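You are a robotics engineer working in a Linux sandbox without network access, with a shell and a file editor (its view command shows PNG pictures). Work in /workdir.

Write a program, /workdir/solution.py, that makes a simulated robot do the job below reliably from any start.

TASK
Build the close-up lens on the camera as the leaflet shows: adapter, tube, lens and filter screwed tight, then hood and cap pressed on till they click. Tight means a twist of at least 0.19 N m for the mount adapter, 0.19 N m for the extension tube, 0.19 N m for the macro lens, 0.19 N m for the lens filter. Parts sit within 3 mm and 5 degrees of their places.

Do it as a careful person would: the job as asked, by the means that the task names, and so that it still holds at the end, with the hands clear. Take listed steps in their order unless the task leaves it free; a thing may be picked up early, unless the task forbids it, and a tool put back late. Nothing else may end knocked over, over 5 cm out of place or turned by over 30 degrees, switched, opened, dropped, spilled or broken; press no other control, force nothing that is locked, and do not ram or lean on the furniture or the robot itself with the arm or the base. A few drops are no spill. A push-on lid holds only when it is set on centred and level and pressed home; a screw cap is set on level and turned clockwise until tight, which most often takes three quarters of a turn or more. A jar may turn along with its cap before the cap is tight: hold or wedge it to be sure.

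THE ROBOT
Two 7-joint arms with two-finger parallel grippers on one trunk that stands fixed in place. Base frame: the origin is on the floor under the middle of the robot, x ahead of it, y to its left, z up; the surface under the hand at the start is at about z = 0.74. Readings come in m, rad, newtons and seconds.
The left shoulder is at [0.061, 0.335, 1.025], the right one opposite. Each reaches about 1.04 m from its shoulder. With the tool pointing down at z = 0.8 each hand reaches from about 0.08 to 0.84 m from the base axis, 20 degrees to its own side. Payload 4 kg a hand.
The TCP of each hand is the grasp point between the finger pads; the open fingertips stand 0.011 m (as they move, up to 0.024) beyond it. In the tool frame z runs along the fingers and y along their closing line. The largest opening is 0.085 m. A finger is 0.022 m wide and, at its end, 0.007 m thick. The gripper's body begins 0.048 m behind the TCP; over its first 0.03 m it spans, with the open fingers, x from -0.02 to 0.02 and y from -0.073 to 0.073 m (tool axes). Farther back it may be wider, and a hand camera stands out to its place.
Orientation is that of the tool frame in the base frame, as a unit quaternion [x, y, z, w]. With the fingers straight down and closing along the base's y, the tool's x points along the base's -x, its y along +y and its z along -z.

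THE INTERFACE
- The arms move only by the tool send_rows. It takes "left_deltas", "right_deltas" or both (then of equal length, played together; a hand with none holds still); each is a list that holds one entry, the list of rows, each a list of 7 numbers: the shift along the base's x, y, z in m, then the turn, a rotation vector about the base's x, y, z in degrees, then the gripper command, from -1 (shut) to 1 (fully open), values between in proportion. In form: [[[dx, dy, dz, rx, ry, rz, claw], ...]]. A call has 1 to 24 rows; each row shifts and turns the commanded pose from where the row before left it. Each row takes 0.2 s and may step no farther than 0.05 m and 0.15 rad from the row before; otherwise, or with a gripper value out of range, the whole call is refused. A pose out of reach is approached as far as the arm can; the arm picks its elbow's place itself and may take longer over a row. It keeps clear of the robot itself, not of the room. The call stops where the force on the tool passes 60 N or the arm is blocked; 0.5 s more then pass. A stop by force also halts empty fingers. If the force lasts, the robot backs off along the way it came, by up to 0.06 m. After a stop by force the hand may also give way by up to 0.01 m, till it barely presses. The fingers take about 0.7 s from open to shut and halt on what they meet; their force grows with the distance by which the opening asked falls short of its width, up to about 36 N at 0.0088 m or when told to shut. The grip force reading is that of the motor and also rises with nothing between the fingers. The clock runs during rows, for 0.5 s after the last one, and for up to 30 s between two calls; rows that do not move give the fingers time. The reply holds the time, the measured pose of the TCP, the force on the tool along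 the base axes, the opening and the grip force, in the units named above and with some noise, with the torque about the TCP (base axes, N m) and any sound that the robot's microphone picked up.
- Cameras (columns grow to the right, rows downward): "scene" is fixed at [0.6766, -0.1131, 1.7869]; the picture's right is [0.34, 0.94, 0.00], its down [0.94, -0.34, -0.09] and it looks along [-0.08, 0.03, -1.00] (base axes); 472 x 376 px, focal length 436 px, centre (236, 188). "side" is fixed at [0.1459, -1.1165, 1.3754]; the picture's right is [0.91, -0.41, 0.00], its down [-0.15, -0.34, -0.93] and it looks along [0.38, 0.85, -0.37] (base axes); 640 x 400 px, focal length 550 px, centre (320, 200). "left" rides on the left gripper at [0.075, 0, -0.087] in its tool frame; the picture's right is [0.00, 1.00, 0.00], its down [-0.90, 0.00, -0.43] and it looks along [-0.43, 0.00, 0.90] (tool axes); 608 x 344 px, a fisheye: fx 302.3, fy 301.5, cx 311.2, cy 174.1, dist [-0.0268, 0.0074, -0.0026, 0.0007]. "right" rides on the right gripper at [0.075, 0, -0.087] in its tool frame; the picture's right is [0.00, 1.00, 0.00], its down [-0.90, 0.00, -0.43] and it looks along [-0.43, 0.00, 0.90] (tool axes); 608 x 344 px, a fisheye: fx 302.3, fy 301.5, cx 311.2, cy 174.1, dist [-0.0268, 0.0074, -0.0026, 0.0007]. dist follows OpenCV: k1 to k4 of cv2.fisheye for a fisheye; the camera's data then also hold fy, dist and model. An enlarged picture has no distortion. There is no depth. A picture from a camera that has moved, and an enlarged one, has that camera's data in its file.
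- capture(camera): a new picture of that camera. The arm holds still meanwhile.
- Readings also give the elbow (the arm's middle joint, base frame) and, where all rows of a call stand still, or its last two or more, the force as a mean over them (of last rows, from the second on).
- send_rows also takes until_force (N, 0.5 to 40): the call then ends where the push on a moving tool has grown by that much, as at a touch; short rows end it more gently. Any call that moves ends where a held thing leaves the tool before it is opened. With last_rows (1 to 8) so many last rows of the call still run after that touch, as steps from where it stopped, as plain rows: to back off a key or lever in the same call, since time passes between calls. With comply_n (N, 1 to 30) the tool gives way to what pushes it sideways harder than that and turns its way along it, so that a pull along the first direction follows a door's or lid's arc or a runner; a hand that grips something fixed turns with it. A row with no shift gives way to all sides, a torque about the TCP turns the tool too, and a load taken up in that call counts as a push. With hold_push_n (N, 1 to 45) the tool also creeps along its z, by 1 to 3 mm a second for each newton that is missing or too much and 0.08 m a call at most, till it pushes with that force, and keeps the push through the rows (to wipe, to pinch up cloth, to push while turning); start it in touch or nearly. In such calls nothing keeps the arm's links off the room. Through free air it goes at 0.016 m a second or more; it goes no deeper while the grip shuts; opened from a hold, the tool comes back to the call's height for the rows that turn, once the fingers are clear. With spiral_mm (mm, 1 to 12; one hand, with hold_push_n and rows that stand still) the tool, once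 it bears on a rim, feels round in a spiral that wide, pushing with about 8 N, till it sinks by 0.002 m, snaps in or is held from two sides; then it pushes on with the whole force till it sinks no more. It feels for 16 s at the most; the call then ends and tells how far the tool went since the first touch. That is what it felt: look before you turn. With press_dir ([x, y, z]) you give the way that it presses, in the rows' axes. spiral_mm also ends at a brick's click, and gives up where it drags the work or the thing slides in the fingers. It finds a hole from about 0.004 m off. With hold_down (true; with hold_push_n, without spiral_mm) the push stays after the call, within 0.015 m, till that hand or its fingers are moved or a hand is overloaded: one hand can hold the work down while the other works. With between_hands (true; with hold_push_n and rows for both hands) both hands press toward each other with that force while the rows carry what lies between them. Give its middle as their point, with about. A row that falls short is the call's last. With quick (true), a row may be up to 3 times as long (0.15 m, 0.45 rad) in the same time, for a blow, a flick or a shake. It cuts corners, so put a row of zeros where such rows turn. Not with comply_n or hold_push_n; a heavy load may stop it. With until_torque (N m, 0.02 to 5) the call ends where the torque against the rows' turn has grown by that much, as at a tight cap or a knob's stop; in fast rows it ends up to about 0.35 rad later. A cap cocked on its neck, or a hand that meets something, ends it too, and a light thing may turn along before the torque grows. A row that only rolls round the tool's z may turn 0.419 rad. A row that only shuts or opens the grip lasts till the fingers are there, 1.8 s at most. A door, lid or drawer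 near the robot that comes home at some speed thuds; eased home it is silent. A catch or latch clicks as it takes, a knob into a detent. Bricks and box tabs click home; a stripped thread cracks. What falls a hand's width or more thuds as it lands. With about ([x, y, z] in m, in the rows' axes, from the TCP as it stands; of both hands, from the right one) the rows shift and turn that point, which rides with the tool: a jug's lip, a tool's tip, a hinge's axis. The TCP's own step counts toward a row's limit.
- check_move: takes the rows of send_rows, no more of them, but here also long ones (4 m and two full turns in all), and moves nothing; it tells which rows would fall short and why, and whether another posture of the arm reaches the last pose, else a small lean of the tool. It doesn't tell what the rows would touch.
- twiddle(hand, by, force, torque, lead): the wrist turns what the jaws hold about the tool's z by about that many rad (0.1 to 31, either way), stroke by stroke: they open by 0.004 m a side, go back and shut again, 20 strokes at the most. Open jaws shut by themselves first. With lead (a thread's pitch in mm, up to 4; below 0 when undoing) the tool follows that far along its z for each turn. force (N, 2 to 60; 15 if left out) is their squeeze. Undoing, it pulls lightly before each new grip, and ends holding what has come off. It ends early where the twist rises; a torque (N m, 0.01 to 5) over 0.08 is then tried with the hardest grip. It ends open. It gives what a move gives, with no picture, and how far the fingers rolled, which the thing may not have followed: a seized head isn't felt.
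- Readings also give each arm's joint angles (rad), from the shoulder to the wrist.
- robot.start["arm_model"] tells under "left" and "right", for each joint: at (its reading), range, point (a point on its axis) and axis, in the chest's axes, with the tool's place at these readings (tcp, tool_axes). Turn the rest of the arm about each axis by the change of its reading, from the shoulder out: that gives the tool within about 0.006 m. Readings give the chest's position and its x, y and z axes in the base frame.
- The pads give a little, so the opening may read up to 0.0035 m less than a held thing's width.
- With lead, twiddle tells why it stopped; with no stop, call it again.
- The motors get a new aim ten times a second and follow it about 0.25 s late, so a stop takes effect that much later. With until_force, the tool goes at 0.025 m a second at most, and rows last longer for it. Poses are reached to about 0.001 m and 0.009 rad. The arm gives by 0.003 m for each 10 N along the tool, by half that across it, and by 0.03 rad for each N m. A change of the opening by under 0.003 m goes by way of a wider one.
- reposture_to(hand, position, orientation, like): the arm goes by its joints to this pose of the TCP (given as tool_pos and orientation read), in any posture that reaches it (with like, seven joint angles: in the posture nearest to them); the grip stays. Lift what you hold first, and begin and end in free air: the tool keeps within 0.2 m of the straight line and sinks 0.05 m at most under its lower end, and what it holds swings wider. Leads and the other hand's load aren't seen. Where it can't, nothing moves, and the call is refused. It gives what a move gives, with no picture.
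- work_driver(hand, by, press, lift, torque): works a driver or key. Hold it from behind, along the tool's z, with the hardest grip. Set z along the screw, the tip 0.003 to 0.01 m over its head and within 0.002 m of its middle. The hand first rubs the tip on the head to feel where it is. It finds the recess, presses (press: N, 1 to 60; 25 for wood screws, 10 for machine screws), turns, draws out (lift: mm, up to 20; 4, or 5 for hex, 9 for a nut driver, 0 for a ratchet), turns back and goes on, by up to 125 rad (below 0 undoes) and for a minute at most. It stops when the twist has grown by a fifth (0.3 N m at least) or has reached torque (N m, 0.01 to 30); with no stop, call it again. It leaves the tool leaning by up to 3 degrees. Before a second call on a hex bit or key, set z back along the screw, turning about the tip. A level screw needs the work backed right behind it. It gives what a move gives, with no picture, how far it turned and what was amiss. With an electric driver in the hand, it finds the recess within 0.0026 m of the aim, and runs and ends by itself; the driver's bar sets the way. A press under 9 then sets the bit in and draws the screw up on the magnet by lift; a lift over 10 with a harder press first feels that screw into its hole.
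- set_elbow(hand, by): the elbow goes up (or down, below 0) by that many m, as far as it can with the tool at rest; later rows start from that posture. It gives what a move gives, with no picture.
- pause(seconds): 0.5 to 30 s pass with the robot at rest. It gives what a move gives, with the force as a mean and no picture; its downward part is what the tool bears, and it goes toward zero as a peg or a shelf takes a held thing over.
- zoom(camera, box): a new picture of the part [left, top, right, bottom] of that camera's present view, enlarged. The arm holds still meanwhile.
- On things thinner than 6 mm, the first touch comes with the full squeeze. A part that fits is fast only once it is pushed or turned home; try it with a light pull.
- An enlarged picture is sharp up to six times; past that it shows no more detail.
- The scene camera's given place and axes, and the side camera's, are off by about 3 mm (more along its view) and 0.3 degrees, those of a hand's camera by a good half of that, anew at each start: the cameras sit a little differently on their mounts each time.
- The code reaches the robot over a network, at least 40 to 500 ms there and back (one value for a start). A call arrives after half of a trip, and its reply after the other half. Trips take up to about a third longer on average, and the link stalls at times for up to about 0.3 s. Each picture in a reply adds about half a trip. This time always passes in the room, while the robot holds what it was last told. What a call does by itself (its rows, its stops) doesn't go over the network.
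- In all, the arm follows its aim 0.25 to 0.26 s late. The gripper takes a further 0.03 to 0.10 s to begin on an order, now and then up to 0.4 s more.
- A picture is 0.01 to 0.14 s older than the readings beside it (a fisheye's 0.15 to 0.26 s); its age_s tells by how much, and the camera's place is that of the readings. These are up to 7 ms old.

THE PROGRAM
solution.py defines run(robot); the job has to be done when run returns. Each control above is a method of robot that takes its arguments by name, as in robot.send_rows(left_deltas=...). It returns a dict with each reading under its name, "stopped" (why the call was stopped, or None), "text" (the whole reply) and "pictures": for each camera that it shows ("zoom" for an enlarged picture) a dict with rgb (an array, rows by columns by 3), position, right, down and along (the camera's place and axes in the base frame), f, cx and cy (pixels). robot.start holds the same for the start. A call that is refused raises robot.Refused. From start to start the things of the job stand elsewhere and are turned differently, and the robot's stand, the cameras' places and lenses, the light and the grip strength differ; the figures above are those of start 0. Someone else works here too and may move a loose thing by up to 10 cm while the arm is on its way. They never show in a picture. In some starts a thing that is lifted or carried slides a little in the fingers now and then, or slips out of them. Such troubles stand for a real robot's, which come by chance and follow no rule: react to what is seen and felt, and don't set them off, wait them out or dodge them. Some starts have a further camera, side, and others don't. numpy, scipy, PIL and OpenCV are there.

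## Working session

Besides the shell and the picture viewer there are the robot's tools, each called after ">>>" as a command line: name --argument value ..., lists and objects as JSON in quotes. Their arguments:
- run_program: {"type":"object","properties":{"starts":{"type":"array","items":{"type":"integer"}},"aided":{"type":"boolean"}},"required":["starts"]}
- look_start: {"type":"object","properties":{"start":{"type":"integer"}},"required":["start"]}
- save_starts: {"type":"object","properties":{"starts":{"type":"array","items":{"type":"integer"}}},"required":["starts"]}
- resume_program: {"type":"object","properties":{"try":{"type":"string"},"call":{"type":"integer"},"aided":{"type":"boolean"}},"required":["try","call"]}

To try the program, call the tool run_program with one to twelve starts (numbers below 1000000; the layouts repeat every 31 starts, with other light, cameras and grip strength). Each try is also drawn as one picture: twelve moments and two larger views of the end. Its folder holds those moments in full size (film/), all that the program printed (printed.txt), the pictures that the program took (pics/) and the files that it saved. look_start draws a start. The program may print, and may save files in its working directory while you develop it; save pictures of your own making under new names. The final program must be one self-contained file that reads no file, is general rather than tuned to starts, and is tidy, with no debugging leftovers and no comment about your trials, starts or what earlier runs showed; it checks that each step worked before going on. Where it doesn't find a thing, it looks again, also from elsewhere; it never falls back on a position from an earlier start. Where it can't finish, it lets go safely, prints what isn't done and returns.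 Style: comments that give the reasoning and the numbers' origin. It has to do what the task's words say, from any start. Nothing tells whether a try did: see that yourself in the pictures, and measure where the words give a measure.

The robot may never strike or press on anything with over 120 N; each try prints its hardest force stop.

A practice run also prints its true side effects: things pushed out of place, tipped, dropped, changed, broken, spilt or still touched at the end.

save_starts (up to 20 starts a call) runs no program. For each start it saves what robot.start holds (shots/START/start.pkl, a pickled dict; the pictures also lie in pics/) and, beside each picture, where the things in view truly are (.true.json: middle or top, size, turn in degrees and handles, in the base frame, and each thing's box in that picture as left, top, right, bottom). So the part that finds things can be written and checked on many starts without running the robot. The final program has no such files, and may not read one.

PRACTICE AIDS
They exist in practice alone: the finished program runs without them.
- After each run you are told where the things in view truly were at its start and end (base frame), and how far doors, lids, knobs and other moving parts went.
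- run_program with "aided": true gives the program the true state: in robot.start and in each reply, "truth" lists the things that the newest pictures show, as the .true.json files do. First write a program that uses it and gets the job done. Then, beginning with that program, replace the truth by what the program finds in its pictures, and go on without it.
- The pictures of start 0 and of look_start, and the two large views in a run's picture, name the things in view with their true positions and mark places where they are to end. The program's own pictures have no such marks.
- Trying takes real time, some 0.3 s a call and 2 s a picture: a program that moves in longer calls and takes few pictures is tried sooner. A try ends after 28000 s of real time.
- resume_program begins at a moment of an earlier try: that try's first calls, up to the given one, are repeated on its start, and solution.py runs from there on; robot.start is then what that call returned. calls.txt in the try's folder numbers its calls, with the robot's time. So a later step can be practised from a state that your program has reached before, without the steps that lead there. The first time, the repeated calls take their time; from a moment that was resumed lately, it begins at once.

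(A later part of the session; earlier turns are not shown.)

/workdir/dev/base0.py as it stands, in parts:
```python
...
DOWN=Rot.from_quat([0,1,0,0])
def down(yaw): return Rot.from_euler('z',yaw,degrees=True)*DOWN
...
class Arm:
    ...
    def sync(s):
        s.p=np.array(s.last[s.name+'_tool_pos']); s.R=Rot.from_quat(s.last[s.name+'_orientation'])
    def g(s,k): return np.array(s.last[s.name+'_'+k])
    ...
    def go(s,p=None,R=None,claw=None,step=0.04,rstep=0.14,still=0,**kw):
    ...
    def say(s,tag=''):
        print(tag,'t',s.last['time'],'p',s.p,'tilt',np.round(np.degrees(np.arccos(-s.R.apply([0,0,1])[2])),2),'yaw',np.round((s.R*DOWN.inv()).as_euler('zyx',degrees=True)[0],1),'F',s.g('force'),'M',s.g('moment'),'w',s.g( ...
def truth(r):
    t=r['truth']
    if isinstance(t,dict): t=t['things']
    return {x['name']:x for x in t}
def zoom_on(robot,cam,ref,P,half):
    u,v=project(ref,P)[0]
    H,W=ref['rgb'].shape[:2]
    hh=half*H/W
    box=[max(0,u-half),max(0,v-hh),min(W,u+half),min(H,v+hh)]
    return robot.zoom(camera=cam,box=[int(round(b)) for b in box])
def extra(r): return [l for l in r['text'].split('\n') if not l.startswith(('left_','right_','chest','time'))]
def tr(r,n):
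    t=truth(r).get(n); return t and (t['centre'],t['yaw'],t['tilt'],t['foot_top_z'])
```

View /workdir/m.png

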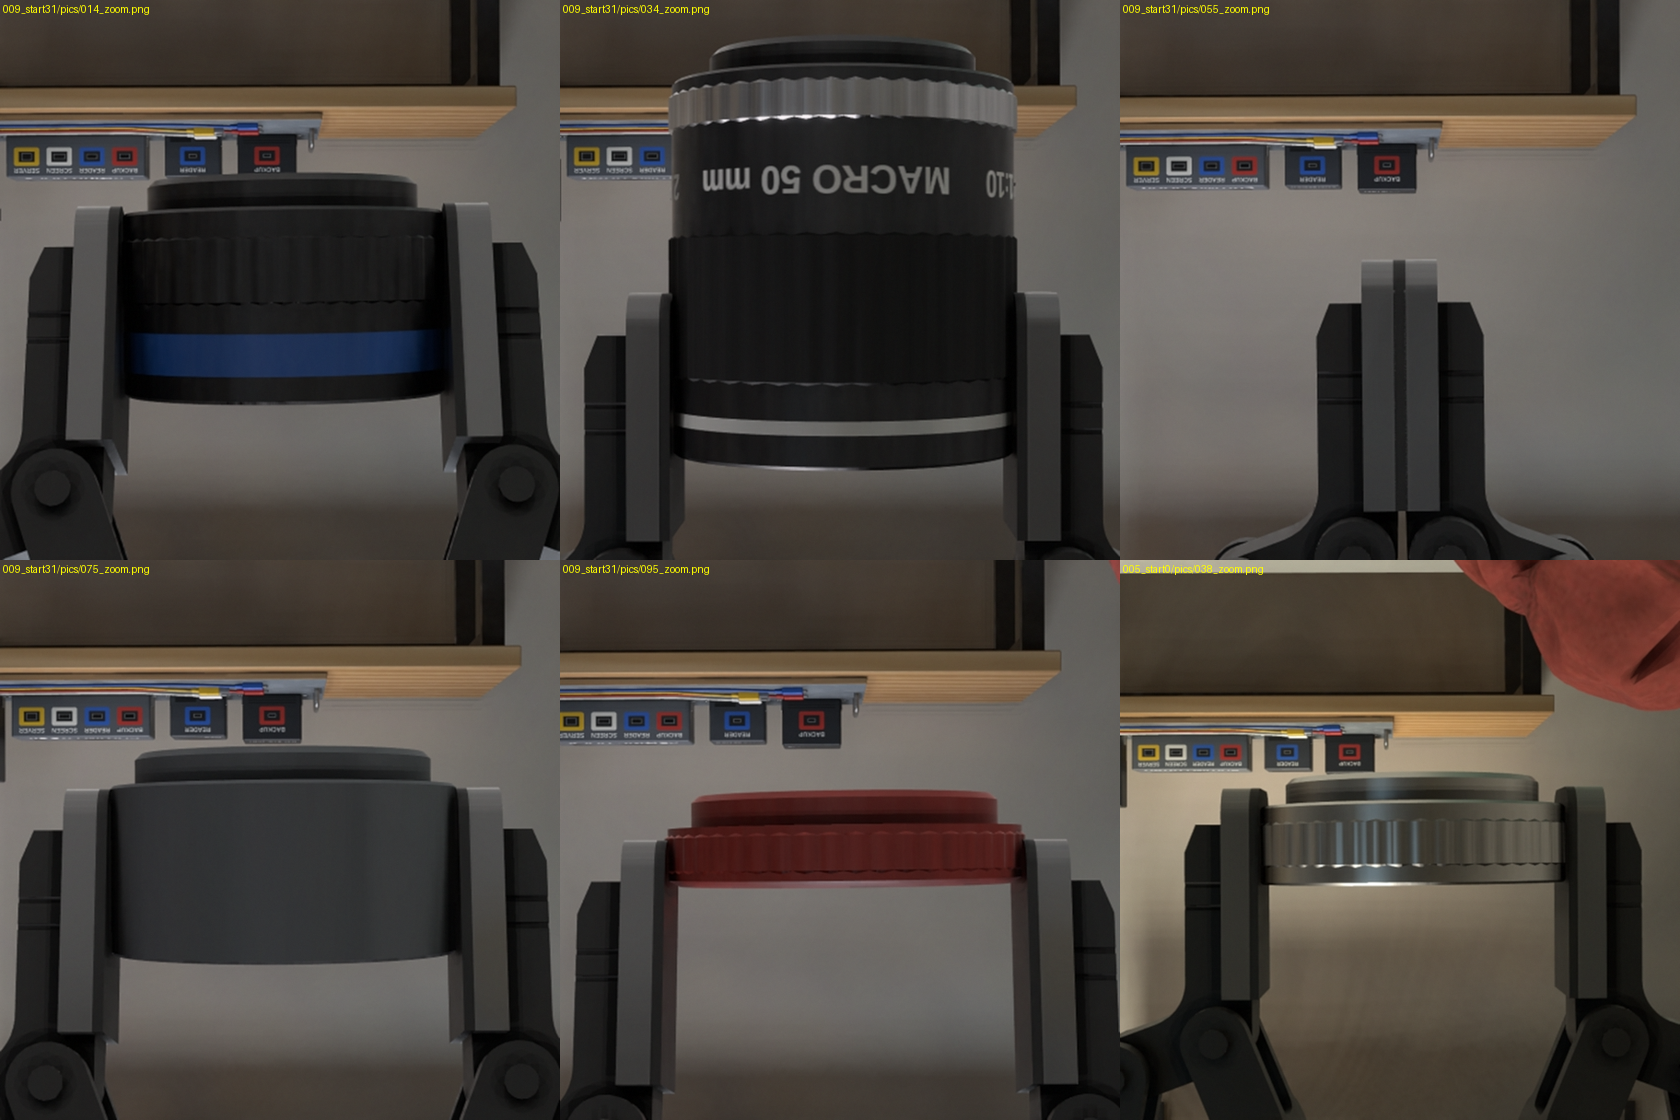

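```bash
cd /workdir
sed -i 's/np.arccos(-s.R.apply(\[0,0,1\])\[2\])/np.arccos(min(1,-s.R.apply([0,0,1])[2]))/' dev/base0.py
cat dev/base0.py > solution.py; cat >> solution.py <<'E'
SH={'left':np.array([.06,.33,1.0247]),'right':np.array([.06,-.33,1.0247])}
NAMES=['mount adapter','extension tube','macro lens','lens filter','lens hood','hood cap']
def see(robot,A,n):
    for cam in (A.name,'scene','side'):
        r=robot.capture(camera=cam)
        if n in truth(r): return truth(r)[n]
def pick(robot,A,n,c,tip,R):
    for k in range(3):
        z=R.apply([0,0,1]); p=np.array([c[0],c[1],0.751+tip])-0.020*z
        A.go([A.p[0],A.p[1],max(A.p[2],0.88)]) if A.p[2]<0.87 else None
        A.go([p[0]-0.05*z[0],p[1]-0.05*z[1],0.88],R,claw=1); A.go(p-0.01*z,R,step=0.025); r=A.go(p,R,step=0.01)
        c2=np.array(see(robot,A,n)['centre'])
        if np.linalg.norm(c2-c)<0.003: break
        print('moved',c,c2); c=c2
    A.rows([[0,0,0,0,0,0,-1]]); A.claw=-1; A.say('shut')
    A.go([A.p[0]-0.03*z[0],A.p[1]-0.03*z[1],0.87])
    return p
def lean_to(A,c,deg,yaw=None):
    d=c[:2]-SH[A.name][:2]; az=np.arctan2(d[1],d[0])
    return Rot.from_rotvec(np.radians(deg)*np.array([np.sin(az),-np.cos(az),0]))*down(np.degrees(az) if yaw is None else yaw)
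def put(A,xy,p0):
    z=A.R.apply([0,0,1]); p=np.array([xy[0]-0.02*z[0],xy[1]-0.02*z[1],p0[2]])
    A.go([p[0],p[1],0.87]); A.go(p+[0,0,0.005]); A.rows([[0,0,-0.002,0,0,0,-1]]*5,until_force=3); A.say('put')
    A.rows([[0,0,0,0,0,0,0.9]]); A.claw=1; A.go(A.p-0.1*z)
def both(robot,L,R,pl,Rl,pr,Rr):
    n=1
    for A,p,Q in((L,pl,Rl),(R,pr,Rr)): n=max(n,int(np.ceil(np.linalg.norm(p-A.p)/0.045)),int(np.ceil((Q*A.R.inv()).magnitude()/0.14)))
    rows={A.name+'_deltas':[[[*map(float,(p-A.p)/n),*map(float,np.degrees((Q*A.R.inv()).as_rotvec())/n),1.0]]*n+[[0,0,0,0,0,0,1.0]]] for A,p,Q in((L,np.array(pl),Rl),(R,np.array(pr),Rr))}
    L.last=R.last=robot.send_rows(**rows); L.sync(); R.sync()
def curve(robot,T,L,R):
    n=NAMES[0]; L.go([0.35,0.4,1.05])
    pick(robot,R,n,np.array(T[n]['centre']),0.0065,down(30)); m=[0.647,-0.0695]
    R.go([*m,0.87],down(30)); R.go([*m,0.826],down(30),step=0.01); robot.capture(camera='right')
    r=R.rows([[0,0,-0.002,0,0,0,-1]]*8,until_force=4); R.say('touch')
    for s in range(3):
        r=R.rows([[0,0,0,0,0,-20,-1]]*17,hold_push_n=4); R.say('turn'); print('    ',extra(r)[1:],tr(r,n))
        R.rows([[0,0,0,0,0,0,0.66]]+[[0,0,0,0,0,340/15,0.66]]*15+[[0,0,0,0,0,0,-1]]); R.say('back')
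    for i in range(45):
        r=R.rows([[0,0,0,0,0,-4 if i<6 else -2,-1]]+[[0,0,0,0,0,0,-1]]*2); print('step',np.round((R.R*DOWN.inv()).as_euler('zyx',degrees=True)[0],1),R.g('moment'),R.g('force'),extra(r)[1:],tr(r,n)[1],tr(r,'studio camera')[1],tr(r,'lens parts board')[1])
        if abs(R.g('moment')[2])>1.5 or 'crack' in r['text']: break
def press(robot,R,n,base,tip):
    t=see(robot,R,base); m=t['centre'][:2]; top=t['foot_top_z'][1]
    R.go([*m,0.87],DOWN); R.go([*m,top+0.02+tip+0.003],DOWN,step=0.015); R.say('over'); robot.capture(camera='right')
    r=R.rows([[0,0,-0.002,0,0,0,-1]]*8,until_force=3); R.say('touch'); print('   ',extra(r)[1:],tr(r,n),tr(r,base))
    for f in (5,9,13,17,22,28,35):
        r=R.rows([[0,0,0,0,0,0,-1]]*4,hold_push_n=f); R.say('press%d'%f); print('    ',extra(r)[1:],tr(r,n),[k for k in r if not k.startswith(('left','right'))])
    R.rows([[0,0,0.001,0,0,0,-1]]*10); r=R.go(R.p+[0,0,0.02]); R.say('pulled'); print(extra(r),tr(r,n),tr(r,base))
    R.rows([[0,0,-0.003,0,0,0,-1]]*12,until_force=3)
    R.rows([[0,0,0,0,0,0,0.9]]); R.claw=1; R.go(R.p+[0,0,0.06])
def clicks(robot,T,L,R):
    L.go([0.35,0.4,1.05])
    for n,base,tip in(('lens hood','lens filter',0.012),('hood cap','lens hood',0.0065)):
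        c=np.array(T[n]['centre']); R.go([0.7,-0.18,0.95],lean_to(R,c,12,-180 if 0 else None))
        p0=pick(robot,R,n,c,0.008,lean_to(R,c,12)); R.go([0.72,-0.2,0.87]); put(R,[0.58,-0.24],p0); R.go([0.55,-0.2,0.92],DOWN); c=np.array(see(robot,R,n)['centre'])
        pick(robot,R,n,c,tip,DOWN); R.go([0.52,0.0,0.92]); press(robot,R,n,base,tip)
def shape(robot,T,L,R):
    Rl=Rot.from_euler('x',-64.5,degrees=True)*down(-90)
    cam=np.array([0.45,-0.12+0.25,0.945]); pl=cam-Rl.apply([0.075,0,-0.087])
    for rows in ([[0.4,0.2,-0.2,0,0,0,1]],[[0,0,0,0,0,90,1]],[[0.1,0.1,-0.1,0,0,0,1],[0,0,0,0,0,-180,1],[0,0,0,0,-70,0,1]]):
        r=robot.check_move(right_deltas=[rows]); print(r)
    L.go([0.45,0.3,1.05],down(30))
    L.last=robot.reposture_to(hand='left',position=list(pl+[0,0.25,0.05]),orientation=list(Rl.as_quat())); L.sync()
    n='lens filter'; p0=pick(robot,R,n,np.array(T[n]['centre']),0.007,DOWN)
    R.go([0.45,-0.12,0.965],down(-90)); L.go(pl,Rl,still=2); r=robot.capture(camera='left'); zoom_on(robot,'left',r['pictures']['left'],np.array([0.45,-0.12,0.945]),52)
    L.go(pl+[0,0.25,0.05]); R.go([0.55,-0.12,0.9],DOWN); put(R,[0.56,-0.2],p0)
    L.go(pl+[0,0.25,0.08],Rl,still=2)
    for yaw,claw in((-90,1),(0,1),(-90,0.25)):
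        R.go([0.45,-0.12,0.90],down(yaw),claw=claw,still=3); R.say('shape'); print(list(R.R.as_quat())); robot.zoom(camera='left',box=[160,20,460,320])
        robot.capture(camera='right')
def collect(robot,T,L,R):
    D=[]
    def keep(r,tag,A=None):
        for k,p in r['pictures'].items(): D.append(dict(tag=tag,pic=p,truth=r['truth'],hand=A and A.name,p=A and A.p,q=A and A.R.as_quat()))
        return p
    both(robot,L,R,[0.35,0.45,1.08],down(30),[0.35,-0.45,1.08],down(-30))
    keep(robot.capture(camera='scene'),'scene')
    for x in (0.48,0.62):
        both(robot,L,R,[x,0.19,1.08],DOWN,[x,-0.19,1.08],DOWN)
        for A in(L,R):
            keep(robot.capture(camera=A.name),'wide',A); keep(robot.zoom(camera=A.name,box=[121,0,501,344]),'survey',A)
    for A,O,sg in((L,R,1),(R,L,-1)):
        both(robot,L,R,[0.5,0.19,1.0] if sg>0 else [0.35,0.45,1.08],DOWN if sg>0 else down(30),[0.5,-0.19,1.0] if sg<0 else [0.35,-0.45,1.08],DOWN if sg<0 else down(-30))
        for n in NAMES+['studio camera']:
            if n not in T: continue
            c=np.array(T[n]['centre'])
            if n=='studio camera': c=c+[-0.012,-0.011,0.0]
            if (c[1]>0)!=(sg>0): continue
            top=np.array([c[0],c[1],T[n]['foot_top_z'][1]])
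            for yaw,back in((0,0.075),(sg*70,0.055))+(((sg*160,0.06),) if n=='studio camera' else()):
                for lean in range(0,30,2):
                    Q=lean_to(A,c,lean,yaw); z=Q.apply([0,0,1]); p=top-back*z
                    if np.linalg.norm(p-0.3095*z-SH[A.name])<0.715: break
                if yaw==0: A.go([p[0],p[1],0.92] if A.p[2]>0.9 else [A.p[0],A.p[1],0.92],Q if A.p[2]>0.9 else None)
                A.go(p,Q,still=1) if yaw else (A.go([p[0],p[1],0.92],Q),A.go(p,Q,still=1))
                keep(robot.zoom(camera=A.name,box=[201,64,421,284]),'close:'+n,A)
        A.go([A.p[0]-0.05,A.p[1],0.95],down(sg*60))
    import io
    for d in D: d['pic']=dict(d['pic']); d['pic']['rgb']=cv2.imencode('.png',d['pic']['rgb'])[1]
    pickle.dump(dict(T=T,D=D),open('data.pkl','wb'))
def run(robot):
    T=truth(robot.start)
    L=Arm(robot,'left'); R=Arm(robot,'right')
    mode={0.4514:curve,0.5395:clicks}.get(L.p[0],collect)
    if mode is collect and T['mount adapter']['centre'][:2]==[0.541,-0.14]: mode=shape
    mode(robot,T,L,R)
E
```

```text
(no output)
```

>>> run_program --starts '[0,31,62,9,13,19,22,26,2,3,12,30]' --aided true

```text
start 0: the program ran to its end; ended at 133 s after 62 calls; force stops 0; side effects: studio camera is still touched; macro adapter is still touched; picture: runs/010_start0/film.png
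truly, at the start (base frame, m): mount adapter middle [0.541, -0.14, 0.76], turned 50.0 degrees; extension tube middle [0.654, 0.175, 0.767], turned 81.0 degrees; macro lens middle [0.669, -0.253, 0.782], turned -80.0 degrees; lens filter middle [0.573, 0.04, 0.757], turned 89.0 degrees; lens hood middle [0.758, -0.077, 0.766], turned 85.0 degrees; hood cap middle [0.75, -0.16, 0.758], turned 86.0 degrees; studio camera middle [0.659, -0.058, 0.775], turned -90.0 degrees; lens parts board middle [0.65, -0.07, 0.761], turned -90.0 degrees
truly, at the end (base frame, m): mount adapter middle [0.646, -0.069, 0.801], turned 7.0 degrees; extension tube middle [0.654, 0.176, 0.767], turned 81.0 degrees; macro lens middle [0.669, -0.252, 0.782], turned -80.0 degrees; lens filter middle [0.573, 0.041, 0.757], turned 89.0 degrees; lens hood middle [0.758, -0.076, 0.766], turned 85.0 degrees; hood cap middle [0.75, -0.159, 0.758], turned 86.0 degrees; studio camera middle [0.659, -0.057, 0.775], turned -91.0 degrees; lens parts board middle [0.65, -0.069, 0.761], turned -90.0 degrees; close-up lens leaflet middle [0.914, -0.191, 0.873], turned -91.0 degrees; yellow t-shirt middle [0.635, 0.51, 0.774]
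81.0 -91.0 -90.0
step 0.8 [ 0.05 -0.02  0.24] [ 1.1 -2.5  3.2] [] 79.0 -91.0 -90.0
step -1.3 [0.08 0.03 0.14] [-1.4 -2.8  3.6] [] 77.0 -91.0 -90.0
step -3.4 [0.02 0.   0.16] [-1.4 -3.   3.7] [] 74.0 -91.0 -90.0
step -5.7 [0.03 0.02 0.08] [ 1.  -3.8  3.7] [] 72.0 -91.0 -90.0
step -7.7 [0.06 0.01 0.04] [-0.3 -4.3  2.7] [] 70.0 -91.0 -90.0
step -9.5 [ 0.01 -0.06  0.03] [-1.2 -4.4  2.7] [] 68.0 -91.0 -90.0
step -11.5 [ 0.08 -0.01  0.13] [-1.5 -3.2  3.1] [] 66.0 -91.0 -90.0
step -13.9 [ 0.02  0.03 -0.01] [ 0.3 -4.   2.4] [] 64.0 -91.0 -90.0
step -15.4 [0.07 0.03 0.09] [ 0.2 -3.8  3.2] [] 63.0 -91.0 -90.0
step -17.2 [0.02 0.04 0.21] [-1.8 -3.7  4.4] [] 61.0 -91.0 -90.0
step -19.3 [0.06 0.03 0.23] [ 1.5 -2.9  4.7] [] 59.0 -91.0 -90.0
step -21.1 [-0.19  0.1   0.23] [-0.2 -2.1  2.6] [] 57.0 -91.0 -90.0
step -23.4 [ 0.07 -0.02  0.25] [-2.7 -4.2  4.4] [] 55.0 -91.0 -90.0
step -25.5 [ 0.11 -0.05  0.2 ] [ 0.2 -5.2  4.1] [] 52.0 -91.0 -90.0
step -27.3 [0.1  0.02 0.16] [-2.4 -4.6  6. ] [] 51.0 -91.0 -90.0
step -29.4 [-0.14  0.09  0.12] [-1.9 -5.4  5.4] [] 49.0 -91.0 -90.0
step -31.6 [-0.13  0.06  0.04] [-1.9 -5.6  3.6] [] 46.0 -91.0 -90.0
step -33.7 [ 0.06 -0.01  0.05] [-0.5 -4.6  2.9] [] 44.0 -90.0 -90.0
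step -35.6 [-0.14  0.16  0.12] [-0.3 -3.8  5.3] [] 42.0 -90.0 -90.0
step -37.5 [-0.09  0.06  0.12] [ 0.4 -4.8  4.2] [] 41.0 -91.0 -90.0
step -39.4 [-0.15  0.08  0.17] [-2.1 -5.7  5. ] [] 39.0 -91.0 -90.0
step -41.3 [-0.13  0.09  0.24] [-2.1 -4.7  5. ] [] 37.0 -91.0 -90.0
step -43.3 [-0.15  0.1   0.29] [-1.9 -5.2  5.3] [] 35.0 -91.0 -90.0
step -45.5 [-0.17  0.09  0.24] [-1.  -5.1  4.7] [] 33.0 -91.0 -90.0
step -47.5 [-0.16  0.17  0.21] [-0.3 -5.1  5.7] [] 31.0 -91.0 -90.0
step -49.4 [-0.18  0.14  0.19] [-0.8 -5.4  4.7] [] 29.0 -91.0 -90.0
step -51.4 [-0.15  0.09  0.16] [-3.2 -6.6  5.5] [] 27.0 -91.0 -90.0
step -53.4 [-0.16  0.12  0.04] [-0.3 -5.   5.2] [] 25.0 -91.0 -90.0
step -56.0 [-0.13  0.06  0.06] [-0.7 -4.5  4.8] [] 22.0 -91.0 -90.0
step -57.6 [-0.14  0.14  0.11] [ 0.3 -4.4  4. ] [] 21.0 -91.0 -90.0
step -59.3 [-0.11  0.06  0.14] [-2.7 -4.8  5. ] [] 19.0 -91.0 -90.0
step -61.4 [-0.18  0.1   0.16] [-1.5 -4.6  4.4] [] 17.0 -91.0 -90.0
step -63.4 [-0.17  0.12  0.25] [-2.7 -5.2  5.3] [] 15.0 -91.0 -90.0
step -65.1 [-0.11  0.12  0.29] [-3.2 -5.3  4.9] [] 13.0 -91.0 -90.0
step -67.2 [-0.16  0.09  0.35] [-2.3 -4.9  5. ] [] 11.0 -91.0 -90.0
step -69.2 [-0.12  0.07  0.3 ] [-2.3 -5.5  5.6] [] 9.0 -91.0 -90.0
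step -71.0 [-0.12  0.05  0.3 ] [-4.2 -5.3  5.2] [] 7.0 -91.0 -90.0

start 31: the program ran to its end; ended at 118 s after 79 calls; force stops 0; side effects: none; picture: runs/010_start31/film.png
truly, at the start (base frame, m): mount adapter middle [0.541, -0.14, 0.76], turned 50.0 degrees; extension tube middle [0.654, 0.175, 0.767], turned 81.0 degrees; macro lens middle [0.669, -0.253, 0.782], turned -80.0 degrees; lens filter middle [0.573, 0.04, 0.757], turned 89.0 degrees; lens hood middle [0.758, -0.077, 0.766], turned 85.0 degrees; hood cap middle [0.75, -0.16, 0.758], turned 86.0 degrees; studio camera middle [0.659, -0.058, 0.775], turned -90.0 degrees; lens parts board middle [0.65, -0.07, 0.761], turned -90.0 degrees
truly, at the end (base frame, m): mount adapter middle [0.541, -0.14, 0.76], turned 50.0 degrees; extension tube middle [0.654, 0.175, 0.767], turned 81.0 degrees; macro lens middle [0.669, -0.253, 0.782], turned -80.0 degrees; lens filter middle [0.583, 0.033, 0.757], turned 77.0 degrees; lens hood middle [0.572, -0.226, 0.766], turned 80.0 degrees; hood cap middle [0.572, -0.226, 0.784], turned 91.0 degrees; lens parts board middle [0.65, -0.07, 0.761], turned -90.0 degrees; studio camera middle [0.659, -0.058, 0.775], turned -90.0 degrees; close-up lens leaflet middle [0.914, -0.191, 0.873], turned -91.0 degrees; yellow t-shirt middle [0.635, 0.51, 0.774]; red t-shirt middle [0.644, -0.639, 0.774]
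[ 0.5746 -0.2268  0.7965] tilt 0.11 yaw 0.0 F [-0.1  0.8  2.3] M [ 0.09  0.02 -0.03] w 0.0566 gf 26.9 j7 2.253 stop None
    [] ([0.573, -0.227, 0.787], 91.0, 5, [0.777, 0.797]) ([0.574, -0.227, 0.767], 79.0, 1, [0.751, 0.783])
press5 t 101.8 p [ 0.5746 -0.2266  0.7958] tilt 0.16 yaw 0.0 F [-1.1 -0.7  4.4] M [ 0.08  0.   -0.05] w 0.0566 gf 27.0 j7 2.253 stop None
     [] ([0.574, -0.227, 0.786], 91.0, 5, [0.776, 0.797]) ['stopped', 'text', 'time', 'chest position', 'chest axes', 'truth', 'pictures']
press9 t 103.3 p [ 0.5748 -0.2266  0.7954] tilt 0.49 yaw 0.0 F [-0.6  0.1  9.3] M [ 0.14 -0.05 -0.01] w 0.0566 gf 27.3 j7 2.251 stop None
     [] ([0.574, -0.227, 0.786], 91.0, 5, [0.776, 0.796]) ['stopped', 'text', 'time', 'chest position', 'chest axes', 'truth', 'pictures']
press13 t 104.8 p [ 0.5751 -0.2262  0.7953] tilt 0.57 yaw 0.1 F [-1.6 -0.8 12.8] M [ 0.25 -0.04  0.04] w 0.0566 gf 26.9 j7 2.251 stop None
     [] ([0.574, -0.226, 0.786], 91.0, 5, [0.776, 0.796]) ['stopped', 'text', 'time', 'chest position', 'chest axes', 'truth', 'pictures']
press17 t 106.2 p [ 0.5759 -0.2259  0.7943] tilt 0.65 yaw 0.1 F [-2.5 -1.  17.3] M [0.27 0.01 0.02] w 0.0562 gf 27.4 j7 2.253 stop None
     [] ([0.575, -0.226, 0.785], 91.0, 4, [0.776, 0.795]) ['stopped', 'text', 'time', 'chest position', 'chest axes', 'truth', 'pictures']
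press22 t 107.7 p [ 0.5756 -0.2274  0.7911] tilt 0.47 yaw 0.0 F [-4.7 -2.5 20.2] M [ 0.1  -0.02 -0.02] w 0.0556 gf 27.1 j7 2.246 stop None
     ['heard: snap'] ([0.574, -0.227, 0.784], 91.0, 0, [0.777, 0.791]) ['stopped', 'text', 'time', 'chest position', 'chest axes', 'heard', 'truth', 'pictures']
press28 t 109.2 p [ 0.5759 -0.2272  0.7901] tilt 0.62 yaw -0.0 F [-4.3 -2.6 27.2] M [-0.01  0.09 -0.05] w 0.0556 gf 26.9 j7 2.241 stop None
     [] ([0.574, -0.227, 0.784], 91.0, 0, [0.777, 0.791]) ['stopped', 'text', 'time', 'chest position', 'chest axes', 'truth', 'pictures']
press35 t 110.6 p [ 0.5771 -0.2269  0.7833] tilt 0.7 yaw -0.0 F [-3.2 -2.8 27.1] M [-0.02  0.06 -0.03] w 0.0556 gf 26.5 j7 2.236 stop None
     [] ([0.575, -0.227, 0.784], 91.0, 0, [0.777, 0.791]) ['stopped', 'text', 'time', 'chest position', 'chest axes', 'truth', 'pictures']
pulled t 114.1 p [ 0.5742 -0.2266  0.7972] tilt 0.16 yaw -0.0 F [-0.2 -0.3 -0.4] M [-0.02 -0.02  0.  ] w 0.0556 gf 25.5 j7 2.253 stop None
["right joints allow a turn about the tool's z of: [6.283, -0.873]"] ([0.572, -0.227, 0.798], 91.0, 1, [0.791, 0.806]) ([0.571, -0.227, 0.781], 80.0, 1, [0.765, 0.797])

start 62: the program ran to its end; ended at 51 s after 32 calls; force stops 0; side effects: none; picture: runs/010_start62/film.png
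truly, at the start (base frame, m): mount adapter middle [0.541, -0.14, 0.76], turned 50.0 degrees; extension tube middle [0.654, 0.175, 0.767], turned 81.0 degrees; macro lens middle [0.669, -0.253, 0.782], turned -80.0 degrees; lens filter middle [0.573, 0.04, 0.757], turned 89.0 degrees; lens hood middle [0.758, -0.077, 0.766], turned 85.0 degrees; hood cap middle [0.75, -0.16, 0.758], turned 86.0 degrees; studio camera middle [0.659, -0.058, 0.775], turned -90.0 degrees; lens parts board middle [0.65, -0.07, 0.761], turned -90.0 degrees
truly, at the end (base frame, m): mount adapter middle [0.538, -0.128, 0.76], turned 58.0 degrees; extension tube middle [0.654, 0.175, 0.767], turned 81.0 degrees; macro lens middle [0.669, -0.253, 0.782], turned -80.0 degrees; lens filter middle [0.56, -0.201, 0.757], turned 89.0 degrees; lens hood middle [0.758, -0.077, 0.766], turned 85.0 degrees; hood cap middle [0.75, -0.16, 0.758], turned 86.0 degrees; studio camera middle [0.659, -0.058, 0.775], turned -90.0 degrees; lens parts board middle [0.65, -0.07, 0.761], turned -90.0 degrees; yellow t-shirt middle [0.635, 0.51, 0.774]
: {}}
{'stopped': None, 'text': 'every row is in reach', 'every row is in reach': '', 'truth': [{'name': 'mount adapter', 'centre': [0.541, -0.14, 0.76], 'size': [0.056, 0.056, 0.019], 'yaw': 50.0, 'tilt': 0, 'foot_top_z': [0.751, 0.77]}, {'name': 'extension tube', 'centre': [0.654, 0.175, 0.767], 'size': [0.05, 0.05, 0.033], 'yaw': 81.0, 'tilt': 0, 'foot_top_z': [0.751, 0.784]}, {'name': 'macro lens', 'centre': [0.669, -0.253, 0.782], 'size': [0.054, 0.054, 0.063], 'yaw': -80.0, 'tilt': 0, 'foot_top_z': [0.751, 0.814]}, {'name': 'lens filter', 'centre': [0.573, 0.04, 0.757], 'size': [0.052, 0.052, 0.013], 'yaw': 89.0, 'tilt': 0, 'foot_top_z': [0.751, 0.764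]}, {'name': 'lens hood', 'centre': [0.758, -0.077, 0.766], 'size': [0.054, 0.054, 0.031], 'yaw': 85.0, 'tilt': 0, 'foot_top_z': [0.751, 0.782]}, {'name': 'hood cap', 'centre': [0.75, -0.16, 0.758], 'size': [0.056, 0.056, 0.014], 'yaw': 86.0, 'tilt': 0, 'foot_top_z': [0.751, 0.765]}, {'name': 'studio camera', 'centre': [0.659, -0.058, 0.775], 'size': [0.126, 0.092, 0.049], 'yaw': -90.0, 'tilt': 0, 'foot_top_z': [0.751, 0.8]}, {'name': 'lens parts board', 'centre': [0.65, -0.07, 0.761], 'size': [0.6, 0.24, 0.042], 'yaw': -90.0, 'tilt': 0, 'foot_top_z': [0.74, 0.782]}], 'pictures': {}}
shut t 20.0 p [0.5735 0.0407 0.7786] tilt 0.41 yaw -0.0 F [-0.3 -0.2  0.3] M [ 0.02 -0.01  0.  ] w 0.0521 gf 44.3 j7 2.066 stop None
put t 35.9 p [ 0.5605 -0.2008  0.779 ] tilt 0.36 yaw 0.1 F [-0.6  0.3  1.2] M [ 0.04 -0.01  0.  ] w 0.0521 gf 44.4 j7 2.19 stop stopped in row 4 (right hand): the force on the tool changed by as much as was asked; the commanded pose now lies on the row's line, as far along as the tool got
shape t 43.2 p [ 0.4506 -0.1201  0.9   ] tilt 0.16 yaw -89.8 F [-0.1  0.   0.1] M [ 0.01 -0.03 -0.01] w 0.0852 gf 0.3 j7 0.684 stop None
[np.float64(0.7061052175166991), np.float64(0.7081055155833186), np.float64(-0.0010001490333097721), np.float64(-0.0010001490333097721)]
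shape t 46.9 p [ 0.4504 -0.1205  0.9003] tilt 0.36 yaw 0.1 F [ 0.8 -0.7  0.8] M [ 0.03 -0.02 -0.02] w 0.0852 gf 0.0 j7 1.99 stop None
[np.float64(-0.0009999945000453748), np.float64(0.9999945000453748), np.float64(0.0029999835001361243), np.float64(-0.0009999945000453748)]
shape t 50.7 p [ 0.4503 -0.1198  0.9004] tilt 0.16 yaw -90.0 F [-0.4  0.5  0.1] M [ 0.02  0.   -0.03] w 0.053 gf 0.0 j7 0.677 stop None
[np.float64(0.7071060738672169), np.float64(0.7071060738672169), np.float64(-0.0010001500337584398), np.float64(-0.0010001500337584398)]

start 9: the program ran to its end; ended at 77 s after 60 calls; force stops 0; side effects: none; picture: runs/010_start9/film.png
truly, at the start (base frame, m): mount adapter middle [0.484, -0.16, 0.76], turned -104.0 degrees; extension tube middle [0.518, 0.194, 0.763], turned -130.0 degrees; macro lens middle [0.775, -0.172, 0.776], turned 96.0 degrees; lens filter middle [0.646, -0.002, 0.757], turned -179.0 degrees; lens hood middle [0.647, 0.13, 0.766], turned -12.0 degrees; hood cap middle [0.732, -0.327, 0.754], turned 99.0 degrees; studio camera middle [0.609, -0.108, 0.775], turned -90.0 degrees; lens parts board middle [0.6, -0.12, 0.761], turned -90.0 degrees
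truly, at the end (base frame, m): mount adapter middle [0.484, -0.16, 0.76], turned -104.0 degrees; extension tube middle [0.518, 0.194, 0.763], turned -130.0 degrees; macro lens middle [0.775, -0.172, 0.776], turned 96.0 degrees; lens filter middle [0.646, -0.002, 0.757], turned -179.0 degrees; lens hood middle [0.647, 0.13, 0.766], turned -12.0 degrees; hood cap middle [0.732, -0.327, 0.754], turned 99.0 degrees; studio camera middle [0.609, -0.108, 0.775], turned -90.0 degrees; lens parts board middle [0.6, -0.12, 0.761], turned -90.0 degrees; close-up lens leaflet middle [0.897, -0.229, 0.873], turned -90.0 degrees; yellow t-shirt middle [0.585, 0.459, 0.774]

start 13: the program ran to its end; ended at 73 s after 60 calls; force stops 0; side effects: none; picture: runs/010_start13/film.png
truly, at the start (base frame, m): mount adapter middle [0.47, -0.229, 0.757], turned -119.0 degrees; extension tube middle [0.469, 0.033, 0.764], turned -147.0 degrees; macro lens middle [0.772, 0.028, 0.776], turned 78.0 degrees; lens filter middle [0.521, -0.142, 0.757], turned 9.0 degrees; lens hood middle [0.529, 0.231, 0.766], turned 50.0 degrees; hood cap middle [0.745, -0.181, 0.75], turned -108.0 degrees; studio camera middle [0.609, -0.008, 0.775], turned -90.0 degrees; lens parts board middle [0.6, -0.02, 0.761], turned -90.0 degrees; yellow t-shirt middle [0.585, 0.559, 0.774]
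truly, at the end (base frame, m): mount adapter middle [0.47, -0.229, 0.757], turned -119.0 degrees; extension tube middle [0.469, 0.033, 0.764], turned -147.0 degrees; macro lens middle [0.772, 0.028, 0.776], turned 78.0 degrees; lens filter middle [0.521, -0.142, 0.757], turned 9.0 degrees; lens hood middle [0.529, 0.231, 0.766], turned 50.0 degrees; hood cap middle [0.745, -0.181, 0.75], turned -108.0 degrees; studio camera middle [0.609, -0.008, 0.775], turned -90.0 degrees; lens parts board middle [0.6, -0.02, 0.761], turned -90.0 degrees; close-up lens leaflet middle [0.894, -0.139, 0.873], turned -90.0 degrees; yellow t-shirt middle [0.585, 0.559, 0.774]

start 19: the program ran to its end; ended at 75 s after 60 calls; force stops 0; side effects: none; picture: runs/010_start19/film.png
truly, at the start (base frame, m): mount adapter middle [0.467, -0.11, 0.756], turned -176.0 degrees; extension tube middle [0.732, 0.089, 0.763], turned 162.0 degrees; macro lens middle [0.759, 0.173, 0.777], turned 95.0 degrees; lens filter middle [0.664, 0.303, 0.757], turned 1.0 degrees; lens hood middle [0.46, 0.274, 0.761], turned 13.0 degrees; hood cap middle [0.595, -0.144, 0.758], turned 46.0 degrees; studio camera middle [0.609, 0.092, 0.775], turned -90.0 degrees; lens parts board middle [0.6, 0.08, 0.761], turned -90.0 degrees
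truly, at the end (base frame, m): mount adapter middle [0.467, -0.11, 0.756], turned -176.0 degrees; extension tube middle [0.732, 0.089, 0.763], turned 162.0 degrees; macro lens middle [0.759, 0.173, 0.777], turned 95.0 degrees; lens filter middle [0.664, 0.303, 0.757], turned 1.0 degrees; lens hood middle [0.46, 0.274, 0.761], turned 13.0 degrees; hood cap middle [0.595, -0.144, 0.758], turned 46.0 degrees; studio camera middle [0.609, 0.092, 0.775], turned -90.0 degrees; lens parts board middle [0.6, 0.08, 0.761], turned -90.0 degrees; close-up lens leaflet middle [0.879, 0.006, 0.873], turned -90.0 degrees; red t-shirt middle [0.594, -0.49, 0.774]; yellow t-shirt middle [0.585, 0.659, 0.774]

start 22: the program ran to its end; ended at 78 s after 60 calls; force stops 0; side effects: none; picture: runs/010_start22/film.png
truly, at the start (base frame, m): mount adapter middle [0.449, -0.228, 0.749], turned 13.0 degrees; extension tube middle [0.529, 0.082, 0.767], turned -6.0 degrees; macro lens middle [0.764, -0.13, 0.774], turned -116.0 degrees; lens filter middle [0.602, -0.31, 0.757], turned -174.0 degrees; lens hood middle [0.653, 0.005, 0.766], turned -159.0 degrees; hood cap middle [0.506, -0.114, 0.758], turned -47.0 degrees; studio camera middle [0.609, -0.108, 0.775], turned -90.0 degrees; lens parts board middle [0.6, -0.12, 0.761], turned -90.0 degrees
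truly, at the end (base frame, m): mount adapter middle [0.449, -0.228, 0.749], turned 13.0 degrees; extension tube middle [0.529, 0.082, 0.767], turned -6.0 degrees; macro lens middle [0.764, -0.13, 0.774], turned -116.0 degrees; lens filter middle [0.602, -0.31, 0.757], turned -174.0 degrees; lens hood middle [0.653, 0.005, 0.766], turned -159.0 degrees; hood cap middle [0.506, -0.114, 0.758], turned -47.0 degrees; studio camera middle [0.609, -0.108, 0.775], turned -90.0 degrees; lens parts board middle [0.6, -0.12, 0.761], turned -90.0 degrees; close-up lens leaflet middle [0.894, -0.229, 0.873], turned -88.0 degrees; yellow t-shirt middle [0.585, 0.459, 0.774]

start 26: the program ran to its end; ended at 81 s after 60 calls; force stops 0; side effects: none; picture: runs/010_start26/film.png
truly, at the start (base frame, m): mount adapter middle [0.524, -0.125, 0.758], turned -81.0 degrees; extension tube middle [0.782, 0.338, 0.763], turned 31.0 degrees; macro lens middle [0.803, -0.107, 0.767], turned -116.0 degrees; lens filter middle [0.511, 0.279, 0.752], turned -149.0 degrees; lens hood middle [0.55, 0.162, 0.766], turned 51.0 degrees; hood cap middle [0.638, -0.041, 0.758], turned 49.0 degrees; studio camera middle [0.659, 0.142, 0.775], turned -90.0 degrees; lens parts board middle [0.65, 0.13, 0.761], turned -90.0 degrees
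truly, at the end (base frame, m): mount adapter middle [0.524, -0.125, 0.758], turned -81.0 degrees; extension tube middle [0.782, 0.338, 0.763], turned 31.0 degrees; macro lens middle [0.803, -0.107, 0.767], turned -116.0 degrees; lens filter middle [0.511, 0.279, 0.752], turned -149.0 degrees; lens hood middle [0.55, 0.162, 0.766], turned 51.0 degrees; hood cap middle [0.638, -0.041, 0.758], turned 49.0 degrees; studio camera middle [0.659, 0.142, 0.775], turned -90.0 degrees; lens parts board middle [0.65, 0.13, 0.761], turned -90.0 degrees; close-up lens leaflet middle [0.943, 0.021, 0.873], turned -87.0 degrees; red t-shirt middle [0.644, -0.439, 0.774]

start 2: the program ran to its end; ended at 82 s after 60 calls; force stops 0; side effects: none; picture: runs/010_start2/film.png
truly, at the start (base frame, m): mount adapter middle [0.451, 0.087, 0.749], turned 122.0 degrees; extension tube middle [0.715, -0.004, 0.767], turned -126.0 degrees; macro lens middle [0.559, -0.059, 0.782], turned -50.0 degrees; lens filter middle [0.728, 0.28, 0.755], turned -89.0 degrees; lens hood middle [0.732, 0.084, 0.763], turned -93.0 degrees; hood cap middle [0.715, -0.102, 0.758], turned 100.0 degrees; studio camera middle [0.609, 0.092, 0.775], turned -90.0 degrees; lens parts board middle [0.6, 0.08, 0.761], turned -90.0 degrees
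truly, at the end (base frame, m): mount adapter middle [0.451, 0.087, 0.749], turned 122.0 degrees; extension tube middle [0.715, -0.004, 0.767], turned -126.0 degrees; macro lens middle [0.559, -0.059, 0.782], turned -50.0 degrees; lens filter middle [0.728, 0.28, 0.755], turned -89.0 degrees; lens hood middle [0.732, 0.084, 0.763], turned -93.0 degrees; hood cap middle [0.715, -0.102, 0.758], turned 100.0 degrees; close-up lens leaflet middle [0.875, 0.025, 0.873], turned -89.0 degrees; studio camera middle [0.609, 0.092, 0.775], turned -90.0 degrees; lens parts board middle [0.6, 0.08, 0.761], turned -90.0 degrees; red t-shirt middle [0.594, -0.489, 0.774]; yellow t-shirt middle [0.585, 0.659, 0.774]

start 3: the program ran to its end; ended at 96 s after 60 calls; force stops 0; side effects: none; picture: runs/010_start3/film.png
truly, at the start (base frame, m): mount adapter middle [0.72, -0.228, 0.76], turned 134.0 degrees; extension tube middle [0.57, 0.149, 0.764], turned 56.0 degrees; macro lens middle [0.846, -0.062, 0.774], turned 14.0 degrees; lens filter middle [0.52, -0.035, 0.746], turned -58.0 degrees; lens hood middle [0.698, 0.028, 0.766], turned 173.0 degrees; hood cap middle [0.721, -0.357, 0.758], turned -68.0 degrees; studio camera middle [0.709, -0.108, 0.775], turned -90.0 degrees; lens parts board middle [0.7, -0.12, 0.761], turned -90.0 degrees
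truly, at the end (base frame, m): mount adapter middle [0.709, -0.293, 0.76], turned 134.0 degrees; extension tube middle [0.57, 0.149, 0.764], turned 56.0 degrees; macro lens middle [0.846, -0.062, 0.774], turned 14.0 degrees; lens filter middle [0.52, -0.035, 0.746], turned -58.0 degrees; lens hood middle [0.698, 0.028, 0.766], turned 173.0 degrees; hood cap middle [0.721, -0.357, 0.758], turned -68.0 degrees; studio camera middle [0.709, -0.108, 0.775], turned -90.0 degrees; lens parts board middle [0.7, -0.12, 0.761], turned -90.0 degrees; close-up lens leaflet middle [0.99, -0.24, 0.873], turned -90.0 degrees

start 12: the program ran to its end; ended at 84 s after 60 calls; force stops 0; side effects: none; picture: runs/010_start12/film.png
truly, at the start (base frame, m): mount adapter middle [0.467, -0.047, 0.756], turned 155.0 degrees; extension tube middle [0.743, 0.327, 0.759], turned -55.0 degrees; macro lens middle [0.453, -0.148, 0.776], turned -94.0 degrees; lens filter middle [0.589, 0.268, 0.757], turned 135.0 degrees; lens hood middle [0.707, 0.191, 0.766], turned 15.0 degrees; hood cap middle [0.637, -0.055, 0.758], turned 136.0 degrees; studio camera middle [0.609, 0.092, 0.775], turned -90.0 degrees; lens parts board middle [0.6, 0.08, 0.761], turned -90.0 degrees; red t-shirt middle [0.594, -0.489, 0.774]
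truly, at the end (base frame, m): mount adapter middle [0.467, -0.047, 0.756], turned 155.0 degrees; extension tube middle [0.743, 0.327, 0.759], turned -55.0 degrees; macro lens middle [0.453, -0.148, 0.776], turned -94.0 degrees; lens filter middle [0.589, 0.268, 0.757], turned 135.0 degrees; lens hood middle [0.682, 0.208, 0.766], turned 15.0 degrees; hood cap middle [0.637, -0.055, 0.758], turned 136.0 degrees; studio camera middle [0.609, 0.092, 0.775], turned -90.0 degrees; lens parts board middle [0.6, 0.08, 0.761], turned -90.0 degrees; close-up lens leaflet middle [0.88, -0.032, 0.873], turned -94.0 degrees; yellow t-shirt middle [0.585, 0.659, 0.774]

start 30: the program ran to its end; ended at 89 s after 60 calls; force stops 0; side effects: none; picture: runs/010_start30/film.png
truly, at the start (base frame, m): mount adapter middle [0.725, 0.13, 0.759], turned -38.0 degrees; extension tube middle [0.68, 0.33, 0.767], turned -175.0 degrees; macro lens middle [0.596, -0.173, 0.782], turned 66.0 degrees; lens filter middle [0.691, -0.037, 0.757], turned -108.0 degrees; lens hood middle [0.487, 0.14, 0.766], turned 93.0 degrees; hood cap middle [0.458, -0.001, 0.753], turned -178.0 degrees; studio camera middle [0.609, 0.092, 0.775], turned -90.0 degrees; lens parts board middle [0.6, 0.08, 0.761], turned -90.0 degrees
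truly, at the end (base frame, m): mount adapter middle [0.725, 0.13, 0.759], turned -38.0 degrees; extension tube middle [0.68, 0.33, 0.767], turned -175.0 degrees; macro lens middle [0.596, -0.173, 0.782], turned 66.0 degrees; lens filter middle [0.691, -0.037, 0.757], turned -108.0 degrees; lens hood middle [0.487, 0.14, 0.766], turned 93.0 degrees; hood cap middle [0.458, -0.001, 0.753], turned -178.0 degrees; studio camera middle [0.609, 0.092, 0.775], turned -90.0 degrees; lens parts board middle [0.6, 0.08, 0.761], turned -90.0 degrees; yellow t-shirt middle [0.585, 0.659, 0.774]
```

```bash
cd /workdir; for d in $(ls -d runs/010*); do echo $d $(stat -c %y $d/solution.py | cut -c12-19) $(stat -c %y $d/film.png| cut -c12-19); done
```

```text
runs/010_start0 18:45:56 00:00:00
runs/010_start12 18:46:35 00:00:00
runs/010_start13 18:46:35 00:00:00
runs/010_start19 18:46:33 00:00:00
runs/010_start2 18:45:54 00:00:00
runs/010_start22 18:46:33 00:00:00
runs/010_start26 18:47:14 00:00:00
runs/010_start3 18:47:12 00:00:00
runs/010_start30 18:45:56 00:00:00
runs/010_start31 18:47:15 00:00:00
runs/010_start62 18:47:14 00:00:00
runs/010_start9 18:45:56 00:00:00
```

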